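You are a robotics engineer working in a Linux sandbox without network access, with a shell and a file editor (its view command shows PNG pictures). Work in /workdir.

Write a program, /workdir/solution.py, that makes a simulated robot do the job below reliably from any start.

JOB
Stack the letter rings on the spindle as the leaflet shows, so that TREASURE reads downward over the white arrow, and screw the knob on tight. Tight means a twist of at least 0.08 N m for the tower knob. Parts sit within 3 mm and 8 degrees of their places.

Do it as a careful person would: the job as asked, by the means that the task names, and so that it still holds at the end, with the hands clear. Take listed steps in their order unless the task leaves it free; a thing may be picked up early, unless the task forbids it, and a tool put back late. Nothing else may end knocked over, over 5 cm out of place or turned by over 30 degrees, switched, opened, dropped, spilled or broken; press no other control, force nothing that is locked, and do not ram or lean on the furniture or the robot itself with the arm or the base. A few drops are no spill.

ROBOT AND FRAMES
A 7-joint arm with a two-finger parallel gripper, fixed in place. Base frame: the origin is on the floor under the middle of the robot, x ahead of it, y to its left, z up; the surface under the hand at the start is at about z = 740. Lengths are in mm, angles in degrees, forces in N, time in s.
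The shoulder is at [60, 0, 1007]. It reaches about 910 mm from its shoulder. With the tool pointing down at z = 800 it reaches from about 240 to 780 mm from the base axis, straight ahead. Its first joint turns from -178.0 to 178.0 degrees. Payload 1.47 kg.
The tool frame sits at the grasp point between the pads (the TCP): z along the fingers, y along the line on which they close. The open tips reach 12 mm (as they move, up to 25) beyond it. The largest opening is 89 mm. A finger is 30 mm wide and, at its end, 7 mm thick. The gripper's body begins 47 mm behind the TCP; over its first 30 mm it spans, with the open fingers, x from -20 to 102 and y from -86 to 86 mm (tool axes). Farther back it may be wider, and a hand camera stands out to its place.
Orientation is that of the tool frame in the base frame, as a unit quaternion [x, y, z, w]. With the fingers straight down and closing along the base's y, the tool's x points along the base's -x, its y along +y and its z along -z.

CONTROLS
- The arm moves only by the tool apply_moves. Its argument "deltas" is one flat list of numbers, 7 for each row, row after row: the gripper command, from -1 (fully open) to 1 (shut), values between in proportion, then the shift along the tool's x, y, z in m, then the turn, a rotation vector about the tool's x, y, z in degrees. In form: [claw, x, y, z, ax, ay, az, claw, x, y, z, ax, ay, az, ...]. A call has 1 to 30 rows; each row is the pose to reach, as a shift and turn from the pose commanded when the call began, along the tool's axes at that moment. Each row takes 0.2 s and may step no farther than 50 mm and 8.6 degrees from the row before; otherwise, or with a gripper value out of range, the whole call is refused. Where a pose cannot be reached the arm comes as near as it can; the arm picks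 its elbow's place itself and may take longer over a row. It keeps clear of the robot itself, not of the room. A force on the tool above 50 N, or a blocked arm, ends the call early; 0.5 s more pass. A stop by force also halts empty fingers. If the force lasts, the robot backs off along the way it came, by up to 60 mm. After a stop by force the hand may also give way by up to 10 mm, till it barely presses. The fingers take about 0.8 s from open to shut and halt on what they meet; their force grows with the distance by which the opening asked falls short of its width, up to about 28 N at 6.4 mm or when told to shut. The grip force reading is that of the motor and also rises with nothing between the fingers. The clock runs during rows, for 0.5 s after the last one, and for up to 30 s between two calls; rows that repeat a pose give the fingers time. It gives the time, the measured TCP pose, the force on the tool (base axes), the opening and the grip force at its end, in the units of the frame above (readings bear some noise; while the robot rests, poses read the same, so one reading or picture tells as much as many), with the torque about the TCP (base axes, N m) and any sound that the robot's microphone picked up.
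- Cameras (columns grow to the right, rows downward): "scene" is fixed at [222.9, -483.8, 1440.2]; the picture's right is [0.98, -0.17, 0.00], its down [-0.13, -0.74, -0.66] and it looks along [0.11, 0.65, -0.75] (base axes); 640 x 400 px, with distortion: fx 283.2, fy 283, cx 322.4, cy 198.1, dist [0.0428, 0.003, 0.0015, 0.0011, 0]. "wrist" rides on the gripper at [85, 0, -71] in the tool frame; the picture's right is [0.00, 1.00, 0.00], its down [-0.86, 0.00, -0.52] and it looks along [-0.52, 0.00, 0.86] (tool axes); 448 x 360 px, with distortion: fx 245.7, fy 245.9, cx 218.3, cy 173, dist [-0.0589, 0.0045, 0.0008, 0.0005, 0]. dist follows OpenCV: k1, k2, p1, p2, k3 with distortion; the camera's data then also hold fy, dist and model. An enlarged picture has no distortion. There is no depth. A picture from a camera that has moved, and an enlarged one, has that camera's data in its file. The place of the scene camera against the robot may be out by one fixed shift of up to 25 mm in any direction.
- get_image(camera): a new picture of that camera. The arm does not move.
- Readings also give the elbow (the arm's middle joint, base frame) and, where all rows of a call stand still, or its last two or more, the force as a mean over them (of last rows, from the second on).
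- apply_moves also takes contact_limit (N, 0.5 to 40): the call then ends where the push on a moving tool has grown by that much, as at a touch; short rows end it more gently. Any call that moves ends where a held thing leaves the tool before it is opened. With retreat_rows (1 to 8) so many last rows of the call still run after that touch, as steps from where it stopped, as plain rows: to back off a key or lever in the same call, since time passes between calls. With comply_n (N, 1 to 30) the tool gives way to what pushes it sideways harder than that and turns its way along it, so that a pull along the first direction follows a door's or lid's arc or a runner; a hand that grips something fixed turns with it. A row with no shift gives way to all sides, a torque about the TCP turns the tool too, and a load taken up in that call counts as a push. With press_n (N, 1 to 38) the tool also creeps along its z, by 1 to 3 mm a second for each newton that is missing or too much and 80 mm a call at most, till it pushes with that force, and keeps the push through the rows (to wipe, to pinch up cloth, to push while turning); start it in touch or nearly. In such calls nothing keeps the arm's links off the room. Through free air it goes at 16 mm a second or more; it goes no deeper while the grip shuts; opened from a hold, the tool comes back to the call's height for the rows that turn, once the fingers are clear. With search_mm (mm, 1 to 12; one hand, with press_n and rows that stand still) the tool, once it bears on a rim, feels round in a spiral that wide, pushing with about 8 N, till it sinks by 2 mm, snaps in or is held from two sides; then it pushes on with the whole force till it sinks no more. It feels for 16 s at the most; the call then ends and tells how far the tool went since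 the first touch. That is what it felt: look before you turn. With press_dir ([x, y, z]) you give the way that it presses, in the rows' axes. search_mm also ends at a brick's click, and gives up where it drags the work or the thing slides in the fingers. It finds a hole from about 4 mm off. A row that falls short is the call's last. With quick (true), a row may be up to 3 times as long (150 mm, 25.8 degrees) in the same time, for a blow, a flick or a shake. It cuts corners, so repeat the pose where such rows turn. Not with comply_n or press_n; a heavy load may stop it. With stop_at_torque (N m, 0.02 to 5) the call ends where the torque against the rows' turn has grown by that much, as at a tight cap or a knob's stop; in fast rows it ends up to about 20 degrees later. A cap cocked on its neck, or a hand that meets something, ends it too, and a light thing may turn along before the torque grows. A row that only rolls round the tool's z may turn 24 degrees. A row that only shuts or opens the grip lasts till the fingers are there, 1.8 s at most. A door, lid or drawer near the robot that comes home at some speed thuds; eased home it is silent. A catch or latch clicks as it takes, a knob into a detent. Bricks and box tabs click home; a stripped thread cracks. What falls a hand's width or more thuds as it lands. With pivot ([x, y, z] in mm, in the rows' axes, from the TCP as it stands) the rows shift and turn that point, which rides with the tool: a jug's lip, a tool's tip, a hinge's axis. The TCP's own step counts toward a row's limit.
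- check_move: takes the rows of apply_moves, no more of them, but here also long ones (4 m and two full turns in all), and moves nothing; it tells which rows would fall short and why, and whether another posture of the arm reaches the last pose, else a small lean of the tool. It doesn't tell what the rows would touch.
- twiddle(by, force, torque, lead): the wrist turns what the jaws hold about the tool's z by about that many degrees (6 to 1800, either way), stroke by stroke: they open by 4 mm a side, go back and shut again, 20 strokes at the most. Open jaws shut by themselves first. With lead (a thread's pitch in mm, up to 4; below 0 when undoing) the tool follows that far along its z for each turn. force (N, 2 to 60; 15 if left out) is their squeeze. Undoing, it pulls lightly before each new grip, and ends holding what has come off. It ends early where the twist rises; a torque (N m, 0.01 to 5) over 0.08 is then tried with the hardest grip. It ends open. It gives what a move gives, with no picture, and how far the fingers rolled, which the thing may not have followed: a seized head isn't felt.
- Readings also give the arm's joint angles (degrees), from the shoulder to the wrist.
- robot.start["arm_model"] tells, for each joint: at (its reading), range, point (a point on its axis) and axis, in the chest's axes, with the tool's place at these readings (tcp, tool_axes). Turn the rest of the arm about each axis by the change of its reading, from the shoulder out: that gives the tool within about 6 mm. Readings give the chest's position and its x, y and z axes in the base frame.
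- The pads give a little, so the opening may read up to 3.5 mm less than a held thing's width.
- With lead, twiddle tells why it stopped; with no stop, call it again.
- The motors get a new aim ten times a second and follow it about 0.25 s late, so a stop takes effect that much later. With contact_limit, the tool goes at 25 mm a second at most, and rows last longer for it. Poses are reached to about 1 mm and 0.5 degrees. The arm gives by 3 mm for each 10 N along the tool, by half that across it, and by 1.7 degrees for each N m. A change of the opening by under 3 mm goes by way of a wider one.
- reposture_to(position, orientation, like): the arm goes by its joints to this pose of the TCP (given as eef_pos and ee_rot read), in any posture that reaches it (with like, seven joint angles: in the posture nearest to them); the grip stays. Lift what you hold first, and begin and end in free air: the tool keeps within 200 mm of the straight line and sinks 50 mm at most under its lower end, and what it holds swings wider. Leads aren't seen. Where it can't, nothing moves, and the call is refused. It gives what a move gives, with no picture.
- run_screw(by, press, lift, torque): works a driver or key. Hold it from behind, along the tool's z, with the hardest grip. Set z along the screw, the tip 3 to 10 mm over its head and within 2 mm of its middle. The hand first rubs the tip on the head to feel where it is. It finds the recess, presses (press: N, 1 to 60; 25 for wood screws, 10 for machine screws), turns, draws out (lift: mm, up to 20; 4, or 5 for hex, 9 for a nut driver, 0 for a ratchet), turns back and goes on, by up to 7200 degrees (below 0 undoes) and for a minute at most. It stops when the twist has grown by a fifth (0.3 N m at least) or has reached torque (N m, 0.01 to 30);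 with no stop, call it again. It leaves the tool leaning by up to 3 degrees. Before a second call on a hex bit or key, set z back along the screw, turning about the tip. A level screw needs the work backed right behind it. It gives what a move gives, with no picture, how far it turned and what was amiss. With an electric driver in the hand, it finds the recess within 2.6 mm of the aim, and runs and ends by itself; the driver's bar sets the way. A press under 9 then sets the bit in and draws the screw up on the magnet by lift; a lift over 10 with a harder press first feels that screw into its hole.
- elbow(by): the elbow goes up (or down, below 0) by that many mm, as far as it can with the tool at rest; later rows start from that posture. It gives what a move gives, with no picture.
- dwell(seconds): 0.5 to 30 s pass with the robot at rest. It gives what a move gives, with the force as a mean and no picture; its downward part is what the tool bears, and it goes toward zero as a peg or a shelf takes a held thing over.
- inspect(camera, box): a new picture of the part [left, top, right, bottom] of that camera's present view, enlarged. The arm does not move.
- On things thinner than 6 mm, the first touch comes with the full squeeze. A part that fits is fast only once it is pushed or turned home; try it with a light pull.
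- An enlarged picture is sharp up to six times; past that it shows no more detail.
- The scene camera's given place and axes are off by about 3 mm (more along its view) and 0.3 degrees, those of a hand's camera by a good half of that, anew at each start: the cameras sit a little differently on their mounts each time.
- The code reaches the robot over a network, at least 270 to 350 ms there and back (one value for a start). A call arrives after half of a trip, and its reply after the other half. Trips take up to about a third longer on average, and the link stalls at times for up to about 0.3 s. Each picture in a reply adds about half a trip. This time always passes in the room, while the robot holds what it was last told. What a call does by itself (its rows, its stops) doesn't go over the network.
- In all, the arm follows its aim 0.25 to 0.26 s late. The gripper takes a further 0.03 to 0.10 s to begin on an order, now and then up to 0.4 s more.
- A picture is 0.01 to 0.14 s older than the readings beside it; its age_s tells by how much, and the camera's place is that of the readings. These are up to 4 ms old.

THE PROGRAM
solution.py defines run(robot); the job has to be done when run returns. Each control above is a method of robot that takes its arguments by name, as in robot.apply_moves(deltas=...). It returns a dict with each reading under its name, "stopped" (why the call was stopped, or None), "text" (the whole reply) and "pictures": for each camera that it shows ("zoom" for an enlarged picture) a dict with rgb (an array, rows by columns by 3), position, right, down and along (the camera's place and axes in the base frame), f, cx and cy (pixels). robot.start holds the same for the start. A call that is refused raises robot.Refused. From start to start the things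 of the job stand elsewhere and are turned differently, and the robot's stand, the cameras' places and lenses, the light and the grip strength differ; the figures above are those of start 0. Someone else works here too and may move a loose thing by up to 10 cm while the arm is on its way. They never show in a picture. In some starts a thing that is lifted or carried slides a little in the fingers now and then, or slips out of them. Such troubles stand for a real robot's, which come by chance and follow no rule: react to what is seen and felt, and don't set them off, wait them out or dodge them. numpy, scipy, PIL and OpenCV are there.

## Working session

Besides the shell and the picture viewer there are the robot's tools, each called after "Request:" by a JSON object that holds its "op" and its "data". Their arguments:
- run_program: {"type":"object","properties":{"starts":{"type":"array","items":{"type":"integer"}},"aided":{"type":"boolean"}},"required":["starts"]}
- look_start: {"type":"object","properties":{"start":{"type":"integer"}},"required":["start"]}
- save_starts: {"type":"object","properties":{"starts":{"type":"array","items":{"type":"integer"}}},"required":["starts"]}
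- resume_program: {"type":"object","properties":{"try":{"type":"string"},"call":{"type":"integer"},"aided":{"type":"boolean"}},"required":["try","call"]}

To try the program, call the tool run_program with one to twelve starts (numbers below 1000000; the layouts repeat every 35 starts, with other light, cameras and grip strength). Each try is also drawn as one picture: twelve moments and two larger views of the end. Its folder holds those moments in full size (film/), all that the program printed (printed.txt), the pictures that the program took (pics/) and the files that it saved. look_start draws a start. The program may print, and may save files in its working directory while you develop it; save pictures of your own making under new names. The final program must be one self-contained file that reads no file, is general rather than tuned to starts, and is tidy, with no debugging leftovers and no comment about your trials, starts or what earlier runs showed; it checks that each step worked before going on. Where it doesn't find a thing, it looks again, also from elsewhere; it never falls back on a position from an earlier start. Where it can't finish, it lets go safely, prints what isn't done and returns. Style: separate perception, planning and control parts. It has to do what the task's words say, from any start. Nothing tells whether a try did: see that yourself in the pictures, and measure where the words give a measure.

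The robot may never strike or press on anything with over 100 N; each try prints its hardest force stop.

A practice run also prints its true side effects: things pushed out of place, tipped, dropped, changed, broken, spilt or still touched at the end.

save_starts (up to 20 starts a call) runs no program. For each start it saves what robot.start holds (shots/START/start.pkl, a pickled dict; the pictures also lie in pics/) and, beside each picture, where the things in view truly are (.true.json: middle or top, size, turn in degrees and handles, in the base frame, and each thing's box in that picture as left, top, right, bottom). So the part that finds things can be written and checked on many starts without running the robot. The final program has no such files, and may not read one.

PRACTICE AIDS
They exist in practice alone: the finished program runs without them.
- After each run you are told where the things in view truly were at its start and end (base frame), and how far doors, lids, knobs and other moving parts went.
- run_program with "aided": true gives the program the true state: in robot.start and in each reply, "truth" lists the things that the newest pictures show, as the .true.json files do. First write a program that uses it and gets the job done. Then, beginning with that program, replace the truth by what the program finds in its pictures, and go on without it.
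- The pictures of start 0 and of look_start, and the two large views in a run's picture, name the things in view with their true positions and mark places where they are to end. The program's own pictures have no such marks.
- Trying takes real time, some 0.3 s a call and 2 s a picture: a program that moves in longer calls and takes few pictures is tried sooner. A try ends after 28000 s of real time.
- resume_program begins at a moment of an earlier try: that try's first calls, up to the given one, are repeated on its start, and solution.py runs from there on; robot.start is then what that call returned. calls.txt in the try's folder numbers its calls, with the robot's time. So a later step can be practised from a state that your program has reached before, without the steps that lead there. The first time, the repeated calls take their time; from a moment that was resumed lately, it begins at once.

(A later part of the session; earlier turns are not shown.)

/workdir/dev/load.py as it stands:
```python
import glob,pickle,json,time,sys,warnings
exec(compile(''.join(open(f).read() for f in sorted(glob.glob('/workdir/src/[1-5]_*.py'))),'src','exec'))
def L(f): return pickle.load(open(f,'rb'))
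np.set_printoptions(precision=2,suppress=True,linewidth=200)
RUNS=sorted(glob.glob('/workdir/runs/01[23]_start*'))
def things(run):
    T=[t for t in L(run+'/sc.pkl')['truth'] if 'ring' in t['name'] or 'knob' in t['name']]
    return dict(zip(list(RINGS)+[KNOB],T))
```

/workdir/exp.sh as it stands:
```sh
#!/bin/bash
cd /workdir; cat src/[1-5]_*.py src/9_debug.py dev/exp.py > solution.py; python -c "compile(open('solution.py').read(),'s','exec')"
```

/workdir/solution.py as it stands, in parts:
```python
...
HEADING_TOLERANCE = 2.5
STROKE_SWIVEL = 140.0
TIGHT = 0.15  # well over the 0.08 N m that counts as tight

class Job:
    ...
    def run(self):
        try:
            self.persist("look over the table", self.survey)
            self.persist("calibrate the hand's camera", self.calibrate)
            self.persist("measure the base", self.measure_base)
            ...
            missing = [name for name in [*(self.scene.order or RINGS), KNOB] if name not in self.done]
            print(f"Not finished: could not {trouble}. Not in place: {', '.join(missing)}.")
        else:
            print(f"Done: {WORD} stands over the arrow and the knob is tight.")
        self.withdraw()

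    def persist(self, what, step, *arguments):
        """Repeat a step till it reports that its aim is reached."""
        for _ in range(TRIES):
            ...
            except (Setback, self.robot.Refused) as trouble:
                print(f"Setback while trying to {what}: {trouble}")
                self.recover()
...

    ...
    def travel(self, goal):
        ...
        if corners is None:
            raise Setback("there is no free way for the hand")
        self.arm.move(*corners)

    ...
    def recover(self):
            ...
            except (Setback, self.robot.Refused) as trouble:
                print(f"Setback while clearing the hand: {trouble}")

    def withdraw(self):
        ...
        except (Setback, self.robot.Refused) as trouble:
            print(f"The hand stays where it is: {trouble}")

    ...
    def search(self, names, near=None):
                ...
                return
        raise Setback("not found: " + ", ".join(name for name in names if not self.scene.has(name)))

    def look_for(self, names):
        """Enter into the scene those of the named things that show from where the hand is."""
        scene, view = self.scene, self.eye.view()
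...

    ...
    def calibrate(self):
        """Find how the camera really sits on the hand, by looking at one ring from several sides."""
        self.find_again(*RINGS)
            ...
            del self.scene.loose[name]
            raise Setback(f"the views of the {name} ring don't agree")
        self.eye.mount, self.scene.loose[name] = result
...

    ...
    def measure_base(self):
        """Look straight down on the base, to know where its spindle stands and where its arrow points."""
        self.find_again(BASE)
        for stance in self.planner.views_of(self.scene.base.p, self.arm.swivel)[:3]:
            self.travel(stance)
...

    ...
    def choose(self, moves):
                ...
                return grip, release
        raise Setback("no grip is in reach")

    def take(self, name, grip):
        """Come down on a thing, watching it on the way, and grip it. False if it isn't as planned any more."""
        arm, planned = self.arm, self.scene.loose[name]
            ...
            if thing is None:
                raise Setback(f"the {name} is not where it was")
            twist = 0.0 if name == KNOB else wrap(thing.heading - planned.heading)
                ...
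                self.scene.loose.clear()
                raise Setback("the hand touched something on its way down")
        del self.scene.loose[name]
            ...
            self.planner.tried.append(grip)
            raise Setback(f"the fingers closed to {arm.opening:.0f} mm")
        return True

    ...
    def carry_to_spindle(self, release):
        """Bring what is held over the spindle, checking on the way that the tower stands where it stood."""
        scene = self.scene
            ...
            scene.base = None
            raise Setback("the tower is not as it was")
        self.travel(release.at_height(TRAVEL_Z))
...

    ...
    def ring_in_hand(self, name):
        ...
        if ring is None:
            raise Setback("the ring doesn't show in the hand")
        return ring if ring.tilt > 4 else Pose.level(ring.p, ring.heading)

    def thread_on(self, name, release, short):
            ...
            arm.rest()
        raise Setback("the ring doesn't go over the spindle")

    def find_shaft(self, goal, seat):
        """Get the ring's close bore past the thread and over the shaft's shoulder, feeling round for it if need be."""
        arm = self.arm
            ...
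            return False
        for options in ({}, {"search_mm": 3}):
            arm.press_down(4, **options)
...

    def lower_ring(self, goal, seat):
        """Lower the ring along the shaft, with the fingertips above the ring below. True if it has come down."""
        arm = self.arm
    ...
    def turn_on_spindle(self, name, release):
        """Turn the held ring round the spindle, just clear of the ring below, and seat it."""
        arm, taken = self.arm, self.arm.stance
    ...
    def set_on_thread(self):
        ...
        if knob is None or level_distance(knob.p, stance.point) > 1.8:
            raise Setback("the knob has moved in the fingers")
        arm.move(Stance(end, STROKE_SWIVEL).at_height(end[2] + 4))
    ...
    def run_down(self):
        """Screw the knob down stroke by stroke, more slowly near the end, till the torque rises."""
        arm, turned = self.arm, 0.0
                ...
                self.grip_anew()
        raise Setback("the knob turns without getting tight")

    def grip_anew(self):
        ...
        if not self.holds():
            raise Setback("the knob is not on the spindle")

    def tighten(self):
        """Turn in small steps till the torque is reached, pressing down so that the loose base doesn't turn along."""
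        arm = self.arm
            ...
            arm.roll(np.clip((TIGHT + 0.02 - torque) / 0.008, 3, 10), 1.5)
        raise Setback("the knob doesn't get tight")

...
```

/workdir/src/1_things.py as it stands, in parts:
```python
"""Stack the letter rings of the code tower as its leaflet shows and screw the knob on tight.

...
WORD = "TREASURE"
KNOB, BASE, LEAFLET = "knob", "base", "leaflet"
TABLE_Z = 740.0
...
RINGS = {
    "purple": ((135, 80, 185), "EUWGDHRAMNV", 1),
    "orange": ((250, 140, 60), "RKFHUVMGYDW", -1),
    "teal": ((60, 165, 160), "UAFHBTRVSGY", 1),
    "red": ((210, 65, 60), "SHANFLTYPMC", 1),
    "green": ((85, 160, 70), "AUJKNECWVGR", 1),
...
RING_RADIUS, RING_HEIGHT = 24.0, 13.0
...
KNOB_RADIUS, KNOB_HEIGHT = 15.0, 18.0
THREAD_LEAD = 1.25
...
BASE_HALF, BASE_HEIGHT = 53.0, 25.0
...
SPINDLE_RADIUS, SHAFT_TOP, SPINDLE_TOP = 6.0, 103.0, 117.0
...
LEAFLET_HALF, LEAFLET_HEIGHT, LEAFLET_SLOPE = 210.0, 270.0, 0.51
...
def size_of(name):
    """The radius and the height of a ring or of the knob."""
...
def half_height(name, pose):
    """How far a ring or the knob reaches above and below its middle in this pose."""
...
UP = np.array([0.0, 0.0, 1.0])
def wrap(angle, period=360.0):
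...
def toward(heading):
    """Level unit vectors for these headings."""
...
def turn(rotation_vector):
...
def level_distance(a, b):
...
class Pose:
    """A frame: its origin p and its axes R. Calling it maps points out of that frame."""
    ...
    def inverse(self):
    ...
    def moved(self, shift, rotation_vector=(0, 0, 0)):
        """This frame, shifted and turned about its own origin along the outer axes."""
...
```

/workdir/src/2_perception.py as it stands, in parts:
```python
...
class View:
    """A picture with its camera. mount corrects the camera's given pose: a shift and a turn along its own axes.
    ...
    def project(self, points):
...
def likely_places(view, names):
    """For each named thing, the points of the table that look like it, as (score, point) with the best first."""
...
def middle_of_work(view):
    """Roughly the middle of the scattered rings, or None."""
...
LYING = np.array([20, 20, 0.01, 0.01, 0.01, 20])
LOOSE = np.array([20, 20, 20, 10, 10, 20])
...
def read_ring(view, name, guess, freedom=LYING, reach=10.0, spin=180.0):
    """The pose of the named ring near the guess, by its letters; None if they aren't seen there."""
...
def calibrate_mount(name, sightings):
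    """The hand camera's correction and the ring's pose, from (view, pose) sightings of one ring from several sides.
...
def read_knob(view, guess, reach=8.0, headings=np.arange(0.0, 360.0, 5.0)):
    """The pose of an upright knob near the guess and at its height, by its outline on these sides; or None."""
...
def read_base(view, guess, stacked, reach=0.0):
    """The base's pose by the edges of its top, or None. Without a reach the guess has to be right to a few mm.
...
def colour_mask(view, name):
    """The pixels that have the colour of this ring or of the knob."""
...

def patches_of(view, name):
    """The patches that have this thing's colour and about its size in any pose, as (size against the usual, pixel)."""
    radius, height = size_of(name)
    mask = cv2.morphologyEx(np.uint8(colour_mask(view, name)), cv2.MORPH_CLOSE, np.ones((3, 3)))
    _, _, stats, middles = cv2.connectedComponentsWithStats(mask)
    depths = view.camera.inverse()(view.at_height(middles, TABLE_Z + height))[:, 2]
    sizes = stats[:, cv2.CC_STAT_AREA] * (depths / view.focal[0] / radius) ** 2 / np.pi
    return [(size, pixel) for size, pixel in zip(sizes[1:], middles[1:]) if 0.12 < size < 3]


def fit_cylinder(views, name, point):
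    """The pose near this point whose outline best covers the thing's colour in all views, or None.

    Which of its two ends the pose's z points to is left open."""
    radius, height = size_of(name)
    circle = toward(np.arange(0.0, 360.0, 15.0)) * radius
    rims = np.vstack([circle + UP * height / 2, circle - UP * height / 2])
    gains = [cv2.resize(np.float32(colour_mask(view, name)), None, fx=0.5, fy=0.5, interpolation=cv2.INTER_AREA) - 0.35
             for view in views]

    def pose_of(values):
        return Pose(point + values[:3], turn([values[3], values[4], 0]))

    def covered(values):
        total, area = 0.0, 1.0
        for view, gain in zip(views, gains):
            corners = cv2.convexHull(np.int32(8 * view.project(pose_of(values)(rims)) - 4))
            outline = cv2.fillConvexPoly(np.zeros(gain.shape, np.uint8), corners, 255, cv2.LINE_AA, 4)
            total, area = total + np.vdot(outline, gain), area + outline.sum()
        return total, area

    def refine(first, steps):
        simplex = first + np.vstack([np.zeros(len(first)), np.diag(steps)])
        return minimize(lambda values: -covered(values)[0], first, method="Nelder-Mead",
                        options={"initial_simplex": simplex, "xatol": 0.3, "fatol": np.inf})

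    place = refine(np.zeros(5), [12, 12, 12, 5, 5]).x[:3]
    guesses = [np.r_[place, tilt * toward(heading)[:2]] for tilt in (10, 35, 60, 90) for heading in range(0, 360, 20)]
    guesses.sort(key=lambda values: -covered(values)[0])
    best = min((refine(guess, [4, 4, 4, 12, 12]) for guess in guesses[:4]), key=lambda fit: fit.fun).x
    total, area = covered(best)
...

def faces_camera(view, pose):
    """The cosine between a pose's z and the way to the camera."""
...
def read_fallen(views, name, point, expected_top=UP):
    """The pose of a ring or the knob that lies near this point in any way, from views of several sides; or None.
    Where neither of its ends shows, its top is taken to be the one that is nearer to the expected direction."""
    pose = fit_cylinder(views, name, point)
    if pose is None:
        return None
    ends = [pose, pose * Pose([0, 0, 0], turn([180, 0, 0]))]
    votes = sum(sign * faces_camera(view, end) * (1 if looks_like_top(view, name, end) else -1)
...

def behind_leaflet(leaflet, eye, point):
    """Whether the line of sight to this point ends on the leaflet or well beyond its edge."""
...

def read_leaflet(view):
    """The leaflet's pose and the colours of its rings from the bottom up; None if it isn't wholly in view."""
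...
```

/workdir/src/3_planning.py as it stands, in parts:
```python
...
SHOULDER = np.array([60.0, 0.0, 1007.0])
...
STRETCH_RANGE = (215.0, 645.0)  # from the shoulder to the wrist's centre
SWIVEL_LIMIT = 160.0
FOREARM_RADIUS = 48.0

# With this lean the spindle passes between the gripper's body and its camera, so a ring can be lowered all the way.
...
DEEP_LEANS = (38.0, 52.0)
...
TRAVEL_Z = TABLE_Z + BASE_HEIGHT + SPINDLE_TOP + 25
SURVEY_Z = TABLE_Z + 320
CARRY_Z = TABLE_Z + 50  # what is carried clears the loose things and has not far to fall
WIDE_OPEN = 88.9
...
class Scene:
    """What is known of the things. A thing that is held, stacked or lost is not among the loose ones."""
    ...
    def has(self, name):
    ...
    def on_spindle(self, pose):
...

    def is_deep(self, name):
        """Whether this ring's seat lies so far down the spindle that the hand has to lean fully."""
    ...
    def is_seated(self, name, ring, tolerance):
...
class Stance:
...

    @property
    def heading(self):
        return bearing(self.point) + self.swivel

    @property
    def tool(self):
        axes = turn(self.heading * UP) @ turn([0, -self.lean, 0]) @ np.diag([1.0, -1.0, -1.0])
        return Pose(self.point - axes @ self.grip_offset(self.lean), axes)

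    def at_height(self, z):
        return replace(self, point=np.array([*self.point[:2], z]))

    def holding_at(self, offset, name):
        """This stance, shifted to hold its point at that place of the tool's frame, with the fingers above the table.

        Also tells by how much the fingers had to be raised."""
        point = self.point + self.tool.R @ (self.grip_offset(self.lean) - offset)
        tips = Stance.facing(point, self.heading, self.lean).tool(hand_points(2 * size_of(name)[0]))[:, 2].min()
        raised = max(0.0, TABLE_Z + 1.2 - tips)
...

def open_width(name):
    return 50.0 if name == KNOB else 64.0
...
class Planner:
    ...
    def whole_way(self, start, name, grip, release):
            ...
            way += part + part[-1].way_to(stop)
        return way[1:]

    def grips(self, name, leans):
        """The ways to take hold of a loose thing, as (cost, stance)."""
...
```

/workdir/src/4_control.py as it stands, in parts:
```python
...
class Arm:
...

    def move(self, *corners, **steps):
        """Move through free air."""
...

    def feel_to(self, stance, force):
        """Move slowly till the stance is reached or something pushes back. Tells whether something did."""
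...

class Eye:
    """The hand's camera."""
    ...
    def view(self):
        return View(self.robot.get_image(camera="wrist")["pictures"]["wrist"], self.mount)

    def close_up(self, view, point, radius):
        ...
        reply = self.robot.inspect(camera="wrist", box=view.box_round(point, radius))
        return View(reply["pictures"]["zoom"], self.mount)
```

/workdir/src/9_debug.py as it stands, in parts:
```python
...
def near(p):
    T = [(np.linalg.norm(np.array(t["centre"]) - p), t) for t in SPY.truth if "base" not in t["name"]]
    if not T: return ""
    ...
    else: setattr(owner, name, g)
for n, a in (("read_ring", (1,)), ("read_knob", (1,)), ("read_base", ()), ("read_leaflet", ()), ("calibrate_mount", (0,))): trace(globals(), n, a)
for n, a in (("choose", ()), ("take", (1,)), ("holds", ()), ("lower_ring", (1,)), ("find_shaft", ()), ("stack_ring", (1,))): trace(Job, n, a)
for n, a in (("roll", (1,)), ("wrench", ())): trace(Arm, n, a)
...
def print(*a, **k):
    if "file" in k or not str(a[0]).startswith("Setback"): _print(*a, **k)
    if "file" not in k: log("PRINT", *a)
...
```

```bash
cd /workdir; grep -h CHECK runs/*/log.txt | cut -c1-220 | head; python - <<'E'
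p='src/4_control.py'; s=open(p).read()
s=s.replace('''    @property
    def opening(self):
        return self.reading["opening"]
''','''    @property
    def opening(self):
        return self.reading["opening"]

    @property
    def joints(self):
        return np.array(self.reading["joint angles"])
''')
old=s[s.index('    def move(self'):s.index('    def feel_to')]
s=s.replace(old,'''    def move_along(self, way):
        """Move through free air."""
        stopped = self.follow(way)
        if stopped:
            raise Setback(stopped)

    def move(self, goal, **steps):
        self.move_along(self.stance.way_to(goal, **steps))

''')
old=s[s.index('    @property\n    def twisted'):s.index('class Eye')]
s=s.replace(old,'''    @property
    def twisted(self):
        """Whether the elbow or the forearm has wandered far round, as they do over many moves."""
        return abs(self.joints[2]) > 60 or abs(self.joints[4]) > 100

    def reposture(self, stance, joints):
        """Go to a stance by the joints, in about this posture. The hand may swing out on the way."""
        tool = stance.tool
        try:
            self.robot.reposture_to(position=tool.p.tolist(), orientation=Rotation.from_matrix(tool.R).as_quat().tolist(),
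                                    like=joints.tolist())
            self.swivel = stance.swivel
        except self.robot.Refused:
            self.robot.elbow(by=300)
        self.rest()


''')
s=s.replace('return View(reply["pictures"]["zoom"], self.mount)','return View(reply["pictures"]["zoom"], self.mount, view)')
open(p,'w').write(s)

p='src/2_perception.py'; s=open(p).read()
old=s[s.index('def patches_of'):s.index('def faces_camera')]
s=s.replace(old,'''def patches_of(view, name):
    """Where there are patches of this thing's colour that have about its size, however it lies."""
    radius, height = size_of(name)
    mask = cv2.morphologyEx(np.uint8(colour_mask(view, name)), cv2.MORPH_CLOSE, np.ones((3, 3)))
    _, _, stats, middles = cv2.connectedComponentsWithStats(mask)
    points = view.at_height(middles, TABLE_Z + height)
    sizes = stats[:, cv2.CC_STAT_AREA] * (view.camera.inverse()(points)[:, 2] / view.focal[0] / radius) ** 2 / np.pi
    return [point for point, size in zip(points[1:], sizes[1:]) if (0.5 if name == KNOB else 0.15) < size < 3]


def fit_cylinder(views, name, point):
    """The pose near this point whose outline best covers the thing's colour in all views, or None.

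    Which of its two ends the pose's z points to is left open."""
    radius, height = size_of(name)
    circle = toward(np.arange(0.0, 360.0, 15.0)) * radius
    rims = np.vstack([circle + UP * height / 2, circle - UP * height / 2])
    masks = [cv2.resize(np.float32(colour_mask(view, name)), None, fx=0.5, fy=0.5, interpolation=cv2.INTER_AREA)
             for view in views]

    def pose_of(values):
        return Pose(point + values[:3], turn([values[3], values[4], 0]))

    def cover(values, scale=1.0):
        """How many pixels of the thing's colour lie within the outlines, and how many pixels in all."""
        counts = np.zeros(2)
        for view, mask in zip(views, masks):
            corners = cv2.convexHull(np.int32(8 * view.project(pose_of(values)(scale * rims)) - 4))
            outline = cv2.fillConvexPoly(np.zeros(mask.shape, np.uint8), corners, 255, cv2.LINE_AA, 4)
            counts += np.vdot(outline, mask) / 255, outline.sum() / 255
        return counts

    def misfit(values):
        return cover(values) @ [-1, 0.35]

    def refine(first, steps):
        simplex = first + np.vstack([np.zeros(len(first)), np.diag(steps)])
        return minimize(misfit, first, method="Nelder-Mead",
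                        options={"initial_simplex": simplex, "xatol": 0.3, "fatol": np.inf})

    place = refine(np.zeros(5), [12, 12, 12, 5, 5]).x[:3]
    guesses = [np.r_[place, tilt * toward(heading)[:2]] for tilt in (10, 35, 60, 90) for heading in range(0, 360, 20)]
    best = min((refine(guess, [4, 4, 4, 12, 12]) for guess in sorted(guesses, key=misfit)[:4]), key=lambda fit: fit.fun).x
    inside, around = cover(best), cover(best, 1.4) - cover(best)
    return pose_of(best) if inside[0] > 0.55 * inside[1] and around[0] < 0.3 * around[1] else None


''')
s=s.replace('''    pose = fit_cylinder(views, name, point)
    if pose is None:
        return None
''','''    pose = fit_cylinder(views, name, point)
    if pose is None or pose.p[2] - half_height(name, pose) < TABLE_Z - 6:
        return None
''')
open(p,'w').write(s)
E
cat > src/5_job.py <<'E'
# =====================================================================================================================
# The job
# =====================================================================================================================

TRIES = 14
HEADING_TOLERANCE = 2.5
STROKE_SWIVEL = 140.0
THREAD_START = SPINDLE_TOP + KNOB_HEIGHT / 2 - 2.0  # the height of the knob's middle as its thread takes
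THREAD_TURN = (1500.0, 2800.0)  # how far the knob turns from there till it is seated
TIGHT = 0.15  # well over the 0.08 N m that counts as tight


@dataclass
class Load:
    """What the hand holds, and the stance in which it can be set down on the table."""

    name: str
    resting: Stance


class Job:
    def __init__(self, robot):
        self.robot = robot
        self.arm, self.eye = Arm(robot), Eye(robot)
        self.scene = Scene()
        self.planner = Planner(self.scene, Kinematics(robot.start))
        self.middle = None
        self.load = None
        self.last_seen = {}
        self.look_alikes = []
        self.tower_checked = False
        self.screwed = 0.0

    def run(self):
        scene = self.scene
        try:
            self.persist("look over the table", self.survey)
            self.persist("calibrate the hand's camera", self.calibrate)
            for count in range(1, len(RINGS) + 1):
                self.persist(f"stack the {scene.order[count - 1]} ring", self.stack_rings, count)
            self.persist("screw the knob on", self.screw_knob_on)
        except Unfinished as trouble:
            missing = [*list(scene.order or RINGS)[scene.stacked:], KNOB]
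            print(f"Not finished: could not {trouble}. Not in place: {', '.join(missing)}.")
        else:
            print(f"Done: {WORD} stands over the arrow and the knob is tight.")
        self.withdraw()

    def persist(self, what, step, *arguments):
        """Repeat a step till it reports that its aim is reached."""
        for _ in range(TRIES):
            try:
                if step(*arguments):
                    return
            except (Setback, self.robot.Refused) as trouble:
                print(f"Setback while trying to {what}: {trouble}")
                self.recover()
        raise Unfinished(what)

    def recover(self):
        """Put down what the hand still holds, and get it up and clear."""
        self.tower_checked = False
        for action in (self.put_back, self.put_down_here, self.let_go, self.rise):
            try:
                action()
            except (Setback, self.robot.Refused) as trouble:
                print(f"Setback while clearing the hand: {trouble}")

    def withdraw(self):
        try:
            self.travel(rest_stance(self.arm.stance.point))
        except (Setback, self.robot.Refused) as trouble:
            print(f"The hand stays where it is: {trouble}")

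    # ---- Getting about -----------------------------------------------------------------------------------------------

    def rise(self):
        stance = self.arm.stance
        if stance.point[2] < TRAVEL_Z - 3:
            self.arm.move(stance.at_height(TRAVEL_Z), step=25)

    def untwist(self):
        """Take the hand up to a rest stance, and give the arm its plain posture there."""
        arm, rest = self.arm, rest_stance(self.arm.stance.point)
        self.rise()
        way = self.planner.route(arm.stance, rest)
        if way is None or not self.planner.joints_allow(arm.joints, way):
            way = arm.stance.way_to(arm.stance.at_height(SURVEY_Z))
        stopped = arm.follow(way)
        if stopped and arm.stance.point[2] < TRAVEL_Z + 50:
            raise Setback(stopped)
        arm.reposture(rest, rest_posture(rest))

    def open_way(self, plan):
        """The way that plan(start) gives, if the joints allow it; else None. Untwists the arm where that helps."""
        arm, rest = self.arm, rest_stance(self.arm.stance.point)
        for start, joints in ((arm.stance, arm.joints), (rest, rest_posture(rest))):
            way = plan(start)
            if way is not None and self.planner.joints_allow(joints, way):
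                if start is rest:
                    self.untwist()
                return plan(arm.stance)
        return None

    def visit(self, goal):
        """Go to a stance, or to above it if it is a low one. False if there is no way."""
        load = self.load and self.load.name
        if not load or self.scene.on_spindle(Pose(self.arm.stance.point)):
            self.rise()
        way = self.open_way(lambda start: self.planner.route(start, goal, load))
        if way is not None:
            self.arm.move_along(way)
        return way is not None

    def travel(self, goal):
        if not self.visit(goal):
            raise Setback("there is no free way for the hand")

    def hover_over(self, point, z=TRAVEL_Z):
        """Bring the camera over this point. False if there is no way."""
        return any(self.visit(stance.at_height(z)) for stance in self.planner.views_of(point, self.arm.swivel)[:6])

    # ---- Looking -----------------------------------------------------------------------------------------------------

    def survey(self):
        scene_view = View(self.robot.get_image(camera="scene")["pictures"]["scene"])
        middle = middle_of_work(scene_view)
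        self.middle = self.arm.stance.point if middle is None else middle
        self.find(LEAFLET, BASE, *RINGS, KNOB)
        return True

    def find(self, *names):
        """Look from one stance after another for those of the named things whose places aren't known."""
        def missing():
            return [name for name in names if not self.scene.has(name)]

        if not missing():
            return
        self.arm.width = WIDE_OPEN
        if missing()[0] in self.last_seen and self.hover_over(self.last_seen[missing()[0]].p, TRAVEL_Z + 90):
            self.look_for(missing())
        for stance in self.planner.survey_views(self.middle):
            if missing() and self.visit(stance):
                self.look_for(missing())
        if missing():
            self.look_alikes.clear()
            raise Setback("not found: " + ", ".join(missing()))

    def look_for(self, names):
        """Enter into the scene those of the named things that show from where the hand is."""
        scene, view = self.scene, self.eye.view()
        if LEAFLET in names:
            scene.leaflet, scene.order = read_leaflet(view) or (None, [])
        places = likely_places(view, [name for name in names if name != LEAFLET])
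        for score, name, point in sorted(((score, name, point) for name in places for score, point in places[name]),
                                         key=lambda place: -place[0]):
            taken = any(level_distance(point, pose.p) < 20 for pose in scene.loose.values())
            if scene.has(name) or score < 0.66 or taken or scene.hides(view.camera.p, point):
                continue
            if name == BASE:
                guess = Pose.level([*point[:2], TABLE_Z + BASE_HEIGHT], self.last_seen.get(BASE, Pose(point)).heading)
                scene.base, _ = read_base(self.eye.close_up(view, guess.p, 110), guess, scene.stacked, reach=24)
            else:
                self.read_loose(view, name, Pose([*point[:2], TABLE_Z + size_of(name)[1] / 2]), reach=16)
        for name in names:
            if name != BASE and name in self.last_seen and not scene.has(name):
                self.look_for_fallen(view, name)

    def look_for_fallen(self, view, name):
        """Take a closer look at those patches of this thing's colour that are nearest to where it was lost."""
        lost_at = self.last_seen[name].p
        points = [point for point in patches_of(view, name) if not self.scene.hides(view.camera.p, point)
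                  and level_distance(point, lost_at) < 450
                  and not any(other == name and level_distance(point, p) < 20 for other, p in self.look_alikes)]
        for point in sorted(points, key=lambda point: level_distance(point, lost_at))[:2]:
            if self.examine(name, point):
                return
            self.look_alikes.append((name, point))

    def note(self, name, pose):
        """Enter a ring or the knob into the scene, or strike it out if it has no pose."""
        self.scene.loose.pop(name, None)
        if pose is not None:
            self.scene.loose[name] = self.last_seen[name] = pose
        return pose

    def read_loose(self, view, name, guess, reach=10, freedom=LYING, spin=180):
        """Measure a ring or the knob that lies face up near the guess."""
        close = self.eye.close_up(view, guess.p, RING_RADIUS + reach + 4)
        return self.note(name, read_knob(close, guess, reach) if name == KNOB
                         else read_ring(close, name, guess, freedom, reach, spin))

    def examine(self, name, point):
        """Look from above and from the sides at how a thing lies near this point. False if it isn't there."""
        self.note(name, None)
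        self.arm.width = WIDE_OPEN
        if not self.hover_over(point):
            return False
        view = self.eye.view()
        point = min([p for p in patches_of(view, name) if level_distance(p, point) < 40] or [point],
                    key=lambda p: level_distance(p, point))
        views = [self.eye.close_up(view, point, 50)]
        for stance in self.planner.views_round(point):
            if self.visit(stance):
                views.append(self.eye.close_up(self.eye.view(), point, 50))
        pose = read_fallen(views, name, point, self.last_seen[name].R[:, 2]) if len(views) > 1 else None
        if self.note(name, pose) is not None and self.scene.lies_well(name) and not self.scene.on_spindle(pose):
            guess = Pose([*pose.p[:2], TABLE_Z + size_of(name)[1] / 2])
            self.note(name, read_knob(views[0], guess) if name == KNOB else read_ring(views[0], name, guess))
        return self.scene.has(name)

    def calibrate(self):
        """Find how the camera really sits on the hand, by looking at one ring from several sides."""
        self.find(*RINGS)
        name = min(RINGS, key=lambda n: abs(level_distance(self.scene.loose[n].p, SHOULDER) - 480)
                   - 100 * len(self.planner.calibration_views(self.scene.loose[n].p)))
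        ring, sightings = self.scene.loose[name], []
        for stance in self.planner.calibration_views(ring.p):
            if self.visit(stance):
                close = self.eye.close_up(self.eye.view(), ring.p, 38)
                sightings.append((close, read_ring(close, name, ring, spin=9)))
        sightings = [(close, pose) for close, pose in sightings if pose is not None]
        result = calibrate_mount(name, sightings) if len(sightings) >= 4 else None
        if result is None:
            self.note(name, None)
            raise Setback(f"the views of the {name} ring don't agree")
        self.eye.mount = result[0]
        self.note(name, result[1])
        return True

    def measure_base(self):
        """Look straight down on the base, to know where its spindle stands and where its arrow points.

        The rings may hide the arrow; that does no harm while the base has kept its heading."""
        scene = self.scene
        self.find(BASE)
        for stance in self.planner.views_of(scene.base.p, self.arm.swivel)[:8]:
            if not self.visit(stance):
                continue
            view, known = self.eye.view(), scene.base
            scene.base, arrow = read_base(self.eye.close_up(view, known.p, 90), known, scene.stacked + 1, reach=16)
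            if scene.base is None:
                break
            turned = BASE not in self.last_seen or abs(wrap(scene.base.heading - self.last_seen[BASE].heading)) > 30
            if level_distance(scene.base.p, stance.point) < 12 and (arrow or not turned):
                self.last_seen[BASE] = scene.base
                return view
        raise Setback("the base doesn't show clearly")

    def check_tower(self):
        """Measure the base, and see which ring lies uppermost on the spindle and whether it is seated."""
        if self.tower_checked:
            return
        scene, view = self.scene, self.measure_base()
        self.tower_checked = True
        if self.screwed:
            return
        for name in scene.order[max(scene.stacked - 1, 0):scene.stacked + 1][::-1]:
            ring = None if scene.has(name) and not scene.on_spindle(scene.loose[name]) else self.ring_on_spindle(view, name)
            if ring is not None:
                level = scene.order.index(name)
                seated = scene.is_seated(name, ring, HEADING_TOLERANCE + (level < scene.stacked))
                scene.stacked = level + seated
                self.note(name, None if seated else ring)
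                return

    def ring_on_spindle(self, view, name):
        """This ring's pose if it lies on its seat or hangs above it; else None."""
        seat, top = self.scene.seat(name), self.scene.base([0, 0, SPINDLE_TOP + RING_HEIGHT])
        close = self.eye.close_up(view, top, 32)
        for z in np.arange(seat.p[2], top[2], 12.0):
            ring = read_ring(close, name, Pose([*seat.p[:2], z]), LOOSE, reach=6)
            if ring is not None and self.scene.on_spindle(ring):
                return Pose.level([*ring.p[:2], seat.p[2]], ring.heading) if ring.p[2] < seat.p[2] + 3 else ring
        return None

    # ---- Taking and setting down -------------------------------------------------------------------------------------

    def choose(self, name, moves):
        """The first of these (grip, release) pairs that has a free way which the arm's joints allow."""
        self.rise()
        if self.arm.twisted:
            self.untwist()
        for grip, release in moves:
            if self.open_way(lambda start: self.planner.whole_way(start, name, grip, release)):
                return grip, release
        self.note(name, None)
        raise Setback("no grip is in reach")

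    def take(self, name, grip):
        """Come down on a thing, watching it on the way, and grip it. False if it isn't as planned any more."""
        arm, scene, planned = self.arm, self.scene, self.scene.loose[name]
        threaded, watched = scene.on_spindle(planned), scene.lies_well(name)
        arm.width = open_width(name)
        self.travel(grip)
        for height in (0.7,) if threaded else (32.0, 0.0):
            stance = grip.at_height(grip.point[2] + height)
            if watched:
                thing = self.read_loose(self.eye.view(), name, planned, freedom=LOOSE if threaded else LYING, spin=30)
                if thing is None:
                    raise Setback(f"the {name} is not where it was")
                twist = 0.0 if name == KNOB else wrap(thing.heading - planned.heading)
                if level_distance(thing.p, planned.p) > (4 if name == KNOB else 6) or abs(twist) > 5:
                    return False
                if name != KNOB:
                    stance = Stance.facing([*thing.p[:2], stance.point[2]], grip.heading + twist, grip.lean)
                    arm.move(stance.at_height(arm.stance.point[2]))
            if arm.feel_to(stance, 5) and arm.stance.point[2] > stance.point[2] + 2.5:
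                self.planner.tried.append(grip)
                scene.loose.clear()
                raise Setback("the hand touched something on its way down")
        self.note(name, None)
        self.load = Load(name, stance)
        arm.grip(0.0)
        if not self.holds():
            self.planner.tried.append(grip)
            raise Setback(f"the fingers closed to {arm.opening:.0f} mm")
        if threaded:
            self.load.resting = replace(stance, point=scene.vacated[-1])
        return True

    def holds(self):
        width = 2 * size_of(self.load.name)[0]
        return width - 5 < self.arm.opening < width + 2

    def let_go(self):
        if self.load:
            self.last_seen[self.load.name] = Pose(self.arm.stance.point)
            self.arm.grip(open_width(self.load.name))
            self.load = None

    def set_down(self, stance):
        self.travel(stance)
        self.arm.feel_to(stance, 5)
        self.let_go()

    def hangs_free(self):
        """Whether the hand holds something that neither the table nor the spindle would keep in place."""
        point = self.arm.stance.point
        if not self.load or not self.holds():
            return False
        if self.load.name == KNOB and self.screwed:
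            return False
        if self.load.name != KNOB and self.scene.on_spindle(Pose(point)):
            return point[2] > self.scene.base.p[2] + SPINDLE_TOP
        return point[2] > self.load.resting.point[2] + 3

    def put_back(self):
        if self.hangs_free():
            self.set_down(self.load.resting)

    def put_down_here(self):
        if self.hangs_free():
            self.arm.feel_to(self.arm.stance.at_height(self.load.resting.point[2]), 4)

    def shift(self, name, moves):
        """Make the best of these moves. True if the thing is then in the hand, bound for the spindle."""
        thing = self.scene.loose[name]
        grip, release = self.choose(name, moves)
        if not self.take(name, grip):
            return None
        if self.scene.on_spindle(Pose(release.point)):
            return grip, release
        self.load.resting = release
        self.set_down(release)
        self.last_seen[name] = release.tool * grip.tool.inverse() * thing
        self.examine(name, self.last_seen[name].p)
        return None

    def carry_to_spindle(self, release):
        """Bring what is held over the spindle, checking on the way that the tower stands where it stood."""
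        scene = self.scene
        self.travel(self.planner.base_view(release))
        view = self.eye.view()
        if scene.stacked:
            top = scene.order[scene.stacked - 1]
            expected = scene.seat(top)
            seen = read_ring(self.eye.close_up(view, expected.p, 36), top, expected, reach=6, spin=9)
        else:
            expected = scene.base
            seen, _ = read_base(self.eye.close_up(view, expected.p, 90), expected, 0)
        if seen is None or level_distance(seen.p, expected.p) > 2.5 or abs(wrap(seen.heading - expected.heading)) > 5:
            raise Setback("the tower is not as it was")
        self.travel(release)
        self.arm.rest()

    # ---- Rings -------------------------------------------------------------------------------------------------------

    def stack_rings(self, count):
        """One move toward a stack of this many rings. True once they are seen to be seated."""
        scene = self.scene
        self.check_tower()
        if scene.stacked < count:
            self.find(*scene.order[scene.stacked:], KNOB)
            self.move_ring(scene.order[scene.stacked])
            self.check_tower()
        return scene.stacked >= count

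    def move_ring(self, name):
        """Take a ring to its seat, or first to where it lies face up and handy."""
        scene, ring, seat = self.scene, self.scene.loose[name], self.scene.seat(name)
        move = self.shift(name, self.planner.ring_moves(name) if scene.lies_well(name)
                          else self.planner.righting_moves(name))
        if move is None:
            return
        grip, release = move
        self.tower_checked = False
        if not scene.on_spindle(ring):
            scene.vacated.append(ring.p)
        if scene.on_spindle(ring) and ring.p[2] < seat.p[2] + 3:
            self.turn_on_spindle(name, release)
        else:
            short = wrap(seat.heading - ring.heading - release.heading + grip.heading)
            self.carry_to_spindle(release)
            self.thread_on(name, seat.moved(0, -short * UP))
        self.let_go()

    def stance_to_seat(self, name, seat):
        """The stance that puts the ring on this seat, as the camera sees it lie in the fingers."""
        arm, stance = self.arm, self.arm.stance
        guess = Pose(stance.point)
        ring = read_ring(self.eye.close_up(self.eye.view(), guess.p, 38), name, guess, LOOSE, reach=12)
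        if ring is None:
            raise Setback("the ring doesn't show in the hand")
        exact = Stance.of(seat * ring.inverse() * arm.tool, arm.swivel)
        lean = exact.lean if abs(exact.lean - stance.lean) > 2 else stance.lean
        lean = np.clip(lean, *DEEP_LEANS) if self.scene.is_deep(name) else lean
        if abs(lean - exact.lean) > 3 or abs(lean - stance.lean) > 12:
            raise Setback("the ring has tilted in the fingers")
        return Stance.facing(seat.p, exact.heading, lean).holding_at(arm.tool.inverse()(ring.p), name)[0]

    def thread_on(self, name, seat):
        """Lower the held ring over the spindle to this seat."""
        arm = self.arm
        for _ in range(3):
            goal = self.stance_to_seat(name, seat)
            on_base = goal.point[2] - seat.p[2] + self.scene.base.p[2] + RING_HEIGHT / 2
            arm.move(goal.at_height(on_base + SPINDLE_TOP + 10))
            if self.find_shaft(goal, on_base + SHAFT_TOP) and self.lower_ring(goal, seat):
                return
            self.rise()
            arm.rest()
        raise Setback("the ring doesn't go over the spindle")

    def find_shaft(self, goal, shoulder):
        """Get the ring's close bore past the thread and over the shaft's shoulder, feeling round for it if need be."""
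        arm, bears = self.arm, False
        if arm.feel_to(goal.at_height(shoulder + 5), 5):
            return False
        for _ in range(4):
            before = arm.stance.point[2]
            arm.press_down(4, **({"search_mm": 3} if bears else {}))
            if arm.stance.point[2] < shoulder - 3:
                return True
            bears = arm.stance.point[2] > before - 0.7
        return False

    def lower_ring(self, goal, seat):
        """Lower the ring along the shaft, with the fingertips above the ring below. True if it has come down."""
        arm = self.arm
        fingertips = goal.tool(hand_points(2 * RING_RADIUS))[:, 2].min()
        lowest = goal.point[2] + max(0.0, seat.p[2] - RING_HEIGHT / 2 + 0.8 - fingertips)
        for _ in range(4):
            if arm.stance.point[2] < lowest + 1.5:
                break
            arm.feel_to(arm.stance.at_height(lowest), 9)
        return arm.stance.point[2] < lowest + 5

    def turn_on_spindle(self, name, release):
        """Turn the held ring round the spindle, just clear of the ring below, and seat it."""
        arm, taken = self.arm, self.arm.stance
        goal = Stance.facing([*taken.point[:2], release.point[2] + 0.7], release.heading, release.lean)
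        arm.move(taken.at_height(taken.point[2] + 2.5), step=5)
        arm.move(goal.at_height(taken.point[2] + 2.5), angle_step=4)
        self.lower_ring(goal, self.scene.seat(name))

    # ---- Knob --------------------------------------------------------------------------------------------------------

    def screw_knob_on(self):
        """One move of the knob: to where it stands upright and handy, onto the thread, or home. True once it is tight."""
        if not self.stack_rings(len(RINGS)):
            return False
        if not self.screwed:
            self.move_knob()
            return False
        self.grip_started_knob()
        self.run_down()
        self.tighten()
        self.let_go()
        return True

    def move_knob(self):
        scene = self.scene
        self.find(KNOB)
        if not self.examine(KNOB, scene.loose[KNOB].p):
            raise Setback("the knob is not where it was")
        move = self.shift(KNOB, self.planner.knob_moves() if scene.lies_well(KNOB) else self.planner.righting_moves(KNOB))
        if move is not None:
            self.tower_checked = False
            self.carry_to_spindle(move[1])
            self.start_thread()
            self.let_go()

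    def knob_in_hand(self):
        """How far the held knob seems to lie from the middle of the fingers."""
        stance = self.arm.stance
        sides = stance.heading + np.r_[-50:51:4, 130:231:4]
        knob = read_knob(self.eye.close_up(self.eye.view(), stance.point, 30), Pose(stance.point), 8, sides)
        return np.inf if knob is None else level_distance(knob.p, stance.point)

    def start_thread(self):
        """Set the held knob on the spindle's end, give it a first stroke, and try it with a light pull."""
        arm, seat = self.arm, Stance(self.scene.base([0, 0, THREAD_START]), STROKE_SWIVEL)
        self.travel(seat)
        arm.rest()
        if self.knob_in_hand() > 2.5:
            raise Setback("the knob has moved in the fingers")
        arm.move(seat.at_height(seat.point[2] + 9))
        if not arm.feel_to(seat.at_height(seat.point[2] - 5), 3):
            raise Setback("the knob doesn't meet the spindle")
        if arm.stance.point[2] > seat.point[2] + 0.8:
            arm.press_down(4, search_mm=5)
        else:
            arm.press_down(4)
        angle, stopped = arm.roll(2 * STROKE_SWIVEL, 12, THREAD_LEAD, stop_at_torque=0.12)
        if stopped:
            arm.roll(-angle, 12, THREAD_LEAD)
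            raise Setback(f"the knob doesn't turn freely: {stopped}")
        turned, pressing = arm.stance, arm.wrench(2)[0]
        arm.move(turned.at_height(turned.point[2] + 0.3 * pressing + 1.5), step=1)
        if arm.wrench(4)[0] > -1.5:
            raise Setback("the knob's thread hasn't taken")
        self.screwed = angle
        arm.move(turned.at_height(turned.point[2] + 0.3 * pressing), step=1)

    def grip_started_knob(self):
        arm = self.arm
        grip = Stance(self.scene.base([0, 0, THREAD_START - self.screwed / 360 * THREAD_LEAD]), STROKE_SWIVEL)
        arm.width = open_width(KNOB)
        if not self.open_way(lambda start: self.planner.stroke_way(start, grip)):
            raise Setback("the wrist can't turn freely over the spindle")
        self.travel(grip)
        if arm.feel_to(grip, 5):
            raise Setback("the hand touched something on its way down")
        self.load = Load(KNOB, grip)
        self.close_on_knob()

    def close_on_knob(self):
        self.arm.grip(0.0)
        if not self.holds():
            self.screwed = 0.0
            raise Setback("the knob is not on the spindle")

    def grip_anew(self):
        self.arm.grip(42.0)
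        self.arm.roll(self.arm.swivel - STROKE_SWIVEL, 22)
        self.close_on_knob()

    def run_down(self):
        """Screw the knob down stroke by stroke, more slowly near the end, till the torque rises."""
        arm = self.arm
        while self.screwed < THREAD_TURN[1]:
            step, torque = (22, 0.1) if self.screwed < THREAD_TURN[0] else (10, 0.07)
            angle, stopped = arm.roll(arm.swivel + STROKE_SWIVEL, step, THREAD_LEAD, stop_at_torque=torque)
            self.screwed += angle
            if stopped and "torque" not in stopped:
                raise Setback(stopped)
            if stopped and self.screwed > THREAD_TURN[0] and arm.wrench(3)[1] > 0.03:
                return
            if not stopped or angle < 10 or arm.swivel < 20 - STROKE_SWIVEL:
                self.grip_anew()
        self.screwed = THREAD_TURN[0]
        raise Setback("the knob turns without getting tight")

    def tighten(self):
        """Turn in small steps till the torque is reached, pressing down so that the loose base doesn't turn along."""
        arm = self.arm
        if arm.swivel < 80 - STROKE_SWIVEL:
            self.grip_anew()
        arm.move(arm.stance.at_height(arm.stance.point[2] - 2.5))
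        for _ in range(12):
            torque = arm.wrench(5)[1]
            if torque >= TIGHT:
                return
            arm.roll(np.clip((TIGHT + 0.02 - torque) / 0.008, 3, 10), 1.5)
        raise Setback("the knob doesn't get tight")


def run(robot):
    Job(robot).run()
E
python - <<'E'
p='/workdir/src/3_planning.py'; s=open(p).read()
s=s.replace('''    def is_deep(self''','''    def hides(self, eye, point):
        """Whether the line of sight to this point ends on the leaflet or well beyond its edge."""
        if self.leaflet is None:
            return False
        back, side, up = self.leaflet.inverse()(np.linspace(point, eye, 60)).T
        covered = (back > LEAFLET_SLOPE * up) & (np.abs(side) < LEAFLET_HALF) & (up < LEAFLET_HEIGHT)
        return back[0] > 80 or covered.any()

    def is_deep(self''')
s=s.replace('''        return way[1:]

''','''        if name == KNOB and len(stops) > 2:
            return way[1:] + strokes_at(release)
        return way[1:]

    def stroke_way(self, start, grip):
        """All stances from the start to a grip on the started knob and through a stroke, or None."""
        way = self.route(start, grip)
        return way and way + way[-1].way_to(grip) + strokes_at(grip)

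''')
s=s.replace('''def open_width(name):''','''def strokes_at(stance):
    """The stances of winding the wrist back and of one stroke on the knob."""
    return ways_through([stance, replace(stance, swivel=STROKE_SWIVEL), replace(stance, swivel=-STROKE_SWIVEL)])


def open_width(name):''')
s=s.replace("SWIVEL_LIMIT = 160.0\n","SWIVEL_LIMIT = 160.0\nSTROKE_SWIVEL = 140.0  # a stroke on the knob leads from this swivel to its opposite\n")
open(p,'w').write(s)
p='/workdir/src/2_perception.py'; s=open(p).read()
old=s[s.index('def behind_leaflet'):s.index('def read_leaflet')]; s=s.replace(old,'')
open(p,'w').write(s)
p='/workdir/src/5_job.py'; s=open(p).read()
s=s.replace("STROKE_SWIVEL = 140.0\n","")
open(p,'w').write(s)
E
```

```text
[36 t57 w79] CHECK would fall short: row 7, 8 (row 7: the arm is stretched; short by 14.0 mm and 127.0 degrees; another posture of the arm reaches the last pose)
```

```bash
cd /workdir; python - <<'E'
p='/workdir/src/5_job.py'; s=open(p).read()
old=s[s.index('        arm.move(seat.at_height(seat.point[2] + 9))'):s.index('    def grip_started_knob')]
s=s.replace(old,'''        arm.move(seat.at_height(seat.point[2] + 9))
        unloaded = arm.wrench(3)[0]
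        if not arm.feel_to(seat.at_height(seat.point[2] - 5), 3):
            raise Setback("the knob doesn't meet the spindle")
        arm.press_down(4, **({"search_mm": 5} if arm.stance.point[2] > seat.point[2] + 0.8 else {}))
        angle, stopped = arm.roll(2 * STROKE_SWIVEL, 12, THREAD_LEAD, stop_at_torque=0.12)
        if stopped:
            arm.roll(-angle, 12, THREAD_LEAD)
            raise Setback(f"the knob doesn't turn freely: {stopped}")
        if not self.resists_pull(unloaded):
            raise Setback("the knob's thread hasn't taken")
        self.screwed = angle

    def resists_pull(self, unloaded):
        """Whether the held knob resists a light pull; unloaded is the force that reads in free air."""
        arm, start = self.arm, self.arm.stance
        for rise in np.arange(1.0, 8.0):
            arm.move(start.at_height(start.point[2] + rise))
            if arm.wrench(2)[0] < unloaded - 2:
                arm.move(start.at_height(start.point[2] + rise - 1))
                return True
        return False

''')
old=s[s.index('            if stopped and self.screwed > THREAD_TURN[0] and'):s.index('        self.screwed = THREAD_TURN[0]\n')]
s=s.replace(old,'''            if stopped and arm.wrench(4)[1] > 0.035:
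                if self.screwed < THREAD_TURN[0]:
                    raise Setback("the knob jams before it is down")
                return
            if arm.swivel < 20 - STROKE_SWIVEL:
                self.grip_anew()
''')
s=s.replace('''"""Make the best of these moves. True if the thing is then in the hand, bound for the spindle."""''','''"""Take a thing by the best of these moves. If that leads to the spindle, give it back; else finish it."""''')
open(p,'w').write(s)
p='/workdir/src/9_debug.py'; s=open(p).read()
s=s.replace('''("read_leaflet", ()),''','''("read_leaflet", ()), ("read_fallen", (1,)),''')
s=s.replace('''("stack_ring", (1,))): trace(Job, n, a)''','''("stack_rings", (1,)), ("examine", (1, 2)), ("knob_in_hand", ()), ("resists_pull", (1,)), ("stance_to_seat", ())): trace(Job, n, a)
_pd = Arm.press_down
def _press(self, force, **o):
    z = self.stance.point; _pd(self, force, **o); log("press", o, z, "->", self.stance.point, self.reading["contact_force"])
Arm.press_down = _press''')
s=s.replace('''    if "file" in k or not str(a[0]).startswith("Setback"): _print(*a, **k)''','''    if "file" in k or not str(a[0]).startswith("Setback"): _print(*a, **k)''')
s=s.replace('''for t in SPY.truth if "base" not in t["name"]]''','''for t in (SPY.truth or []) if "base" not in t["name"]]''')
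open(p,'w').write(s)
E
cat > dev/exp.py <<'E'

def run(robot):
    global SPY
    SPY = Spy(robot); J = Job(SPY)
    J.persist("a", J.survey); J.persist("b", J.calibrate)
    J.stack_rings = lambda count: (J.check_tower(), True)[1]
    cu = J.eye.close_up; n = [0]
    def keep(view, point, radius):
        v = cu(view, point, radius)
        if radius == 30:
            n[0] += 1; pickle.dump(dict(pic=v.picture, mount=J.eye.mount, point=point, heading=J.arm.stance.heading, truth=SPY.truth), open(f"k{n[0]}.pkl", "wb"))
        return v
    J.eye.close_up = keep
    try: J.persist("knob", J.screw_knob_on)
    except Unfinished as e: print("unfinished", e)
    J.withdraw(); log("END")
E
./exp.sh
cat > dev/t_plan.py <<'E'
exec(open('dev/load.py').read())
start=L('shots/0/start.pkl'); kin=Kinematics(start)
def scene_of(run):
    T=things(run); sc=Scene(); pl=Planner(sc,kin)
    sc.loose={n:Pose.level(np.array(t['centre'])+[0,0,.5*(n!=KNOB)],t['yaw']-90) for n,t in T.items()}
    sc.base,_=read_base(View(L(f'{run}/b0.pkl')),Pose([*L(f'{run}/b0.pkl')['state']['eef_pos'][:2],765]),0,30)
    r=read_leaflet(View(L(f'{run}/v1.pkl'))) or read_leaflet(View(L(f'{run}/v0.pkl')))
    if r is None: return None,None
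    sc.leaflet,sc.order=r; return sc,pl
def pick(sc,pl,n,moves):
    rest=rest_stance(sc.base.p)
    for k,(g,r) in enumerate(moves):
        w=pl.whole_way(rest,n,g,r)
        if w and pl.joints_allow(rest_posture(rest),w): return k,g,r,sum(abs(s.point[2]-CARRY_Z)<.1 for s in w)
    return None,None,None,0
if __name__=='__main__' and 'NOMAIN' not in globals():
  for run in RUNS:
    sc,pl=scene_of(run)
    if sc is None: continue
    out=[]; t0=time.time()
    for n in sc.order:
        for k in range(3):
            i,g,r,low=pick(sc,pl,n,pl.ring_moves(n))
            if sc.on_spindle(Pose(r.point)): break
            out.append(f'SHIFT {n} l{g.lean:.0f}'); sc.loose[n]=Pose.level(r.point,sc.loose[n].heading+r.heading-g.heading)
        short=wrap(sc.seat(n).heading-sc.loose[n].heading-r.heading+g.heading)
        out.append(f'#{i} l{g.lean:.0f} {g.swivel:.0f}>{r.swivel:.0f} lo{low}'+(f' SHORT{short:.0f}' if abs(short)>1 else ''))
        sc.vacated.append(sc.loose.pop(n).p); sc.stacked+=1
    i,g,r,low=pick(sc,pl,KNOB,pl.knob_moves())
    print(run[-7:],' | '.join(out),'| knob',i,g.lean,round(g.swivel),r.point[2],low,round(time.time()-t0,1))
E
python dev/t_plan.py; python dev/t_fall.py | cut -c1-60
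```

```text
start12 #0 l40 57>115 lo2 | SHIFT orange l20 | #0 l40 60>-95 lo4 | #0 l40 -23>25 lo6 | #1 l40 106>25 lo8 | #0 l40 -46>-35 lo2 | #0 l20 19>-5 lo3 | #0 l0 26>55 lo3 | #0 l20 25>-5 lo2 | knob 0 40.0 -25 749.0000000000001 5 8.0
_start1 #1 l40 -99>-10 lo14 | #0 l40 42>50 lo2 | #0 l40 81>-70 lo5 | #0 l40 39>-100 lo0 | #0 l40 -56>50 lo7 | #0 l40 -5>50 lo8 | #0 l0 -93>80 lo19 | #0 l40 -62>80 lo4 | knob 0 0.0 -3 891.0 3 4.6
start15 #2 l40 -104>24 lo0 | #0 l40 -21>54 lo3 | #0 l40 93>-66 lo12 | #0 l40 -53>84 lo1 | #0 l40 -48>24 lo5 | #0 l30 -77>54 lo2 | #0 l40 -3>24 lo7 | #1 l30 57>-36 lo12 | knob 0 0.0 7 891.0 2 5.1
start17 #1 l40 -4>96 lo0 | #2 l40 -71>36 lo7 | #0 l40 -41>96 lo17 | #0 l40 -80>36 lo9 | #0 l30 62>-54 lo16 | #0 l30 31>66 lo0 | #0 l40 68>-54 lo8 | #0 l30 -49>66 lo3 | knob 0 0.0 1 891.0 5 6.0
start19 #0 l40 59>-74 lo1 | #0 l40 42>-104 lo11 | #0 l40 -64>-44 lo9 | #1 l40 -106>76 lo12 | #0 l0 36>16 lo0 | #0 l0 -18>16 lo3 | #1 l30 -92>76 lo18 | #0 l40 -54>76 lo6 | knob 0 0.0 4 891.0 3 6.0
start30 #0 l40 -70>24 lo2 | #0 l40 -63>-66 lo1 | #1 l40 90>24 lo5 | #0 l40 -8>24 lo5 | #0 l0 130>-6 lo0 | #0 l20 -86>84 lo12 | #0 l0 76>-96 lo5 | #0 l40 -23>-6 lo3 | knob 0 0.0 4 891.0 2 4.1
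_start8 #0 l40 79>-70 lo0 | #0 l40 -68>50 lo9 | #1 l40 85>-10 lo9 | #0 l40 -19>-100 lo7 | #0 l40 -60>50 lo6 | #0 l20 33>-40 lo3 | #0 l30 -5>20 lo7 | #0 l20 57>-40 lo7 | knob 0 0.0 34 891.0 0 4.6
_start9 #0 l40 41>90 lo1 SHORT46 | #0 l40 -23>-74 lo4 | #0 l40 33>-14 lo2 | #0 l40 -15>90 lo5 SHORT46 | #0 l40 -41>16 lo2 | #1 l30 82>-74 lo13 | #0 l20 -56>-14 lo6 | #0 l20 -50>-74 lo1 | knob 0 0.0 0 891.0 6 5.0Traceback (most recent call last):
  File "/workdir/dev/t_fall.py", line 5, in <module>
    c=np.array(t['centre']); P=[(round(float(s),2),int(level_distance(full.at_height(px[None],c[2])[0],c))) for s,px in patches_of(full,n)]
                                                                                                                ^^^^
ValueError: too many values to unpack (expected 2)
```

```bash
cd /workdir; sed -i 's/P=\[(round(float(s),2).*$/P=[(int(level_distance(p,c)),)*2 for p in patches_of(full,n)]/' dev/t_fall.py; python dev/t_fall.py | cut -c1-50 | awk '{printf "%s | ", $0} NR%3==0 {print ""}'
```

```text
start1/f01 yellow 90 90 [0.   0.5  0.16] 0.6s -0.4 | start1/f02 yellow 180 178 [0.25 0.95 0.58] 0.4s -1 | start1/f03 knob 90 89 [ 0.12  0.18 -0.24] 0.7s 0.2 | 
start1/f04 knob 180 177 [-0.2   0.32 -0.88] 0.5s - | start1/f05 purple 0 3 [-0.27  0.86  0.89] 0.5s 1.0 | start1/f06 green 0 1 [0.21 0.53 0.22] 0.5s 1.0T 0. | 
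start1/f07 red 163 161 [0.22 0.03 0.39] 0.6s -0.94 | start1/f08 orange 0 4 [0.34 0.36 0.58] 0.6s 1.0T 0 | tart15/f01 yellow 90 90 [ 0.88 -0.37  0.79] 0.6s - | 
tart19/f01 pink 90 90 [-0.83  0.95 -0.1 ] 0.4s 0.4 | tart19/f02 knob 0 3 [-0.27 -0.04 -0.67] 0.4s 0.99T | tart19/f03 knob 0 1 [-0.3   0.51 -0.44] 0.4s 1.0T  | 
start9/f01 pink 90 90 [ 0.36 -0.35  0.65] 0.4s 0.4 | start9/f02 pink 180 177 [0.53 0.72 1.31] 0.4s -1.0 | start9/f03 knob 90 90 [-0.02  0.11 -0.17] 0.5s -0. | 
start9/f04 knob 180 177 [ 1.01 -0.03  0.13] 0.5s - | start9/f05 purple 180 177 [0.25 0.37 1.06] 0.5s -1 | start9/f06 orange 0 3 [0.73 0.5  1.67] 0.6s 1.0T 0 | 
start9/f07 green 0 5 [0.99 0.38 1.34] 0.5s 1.0T 0. | 
```

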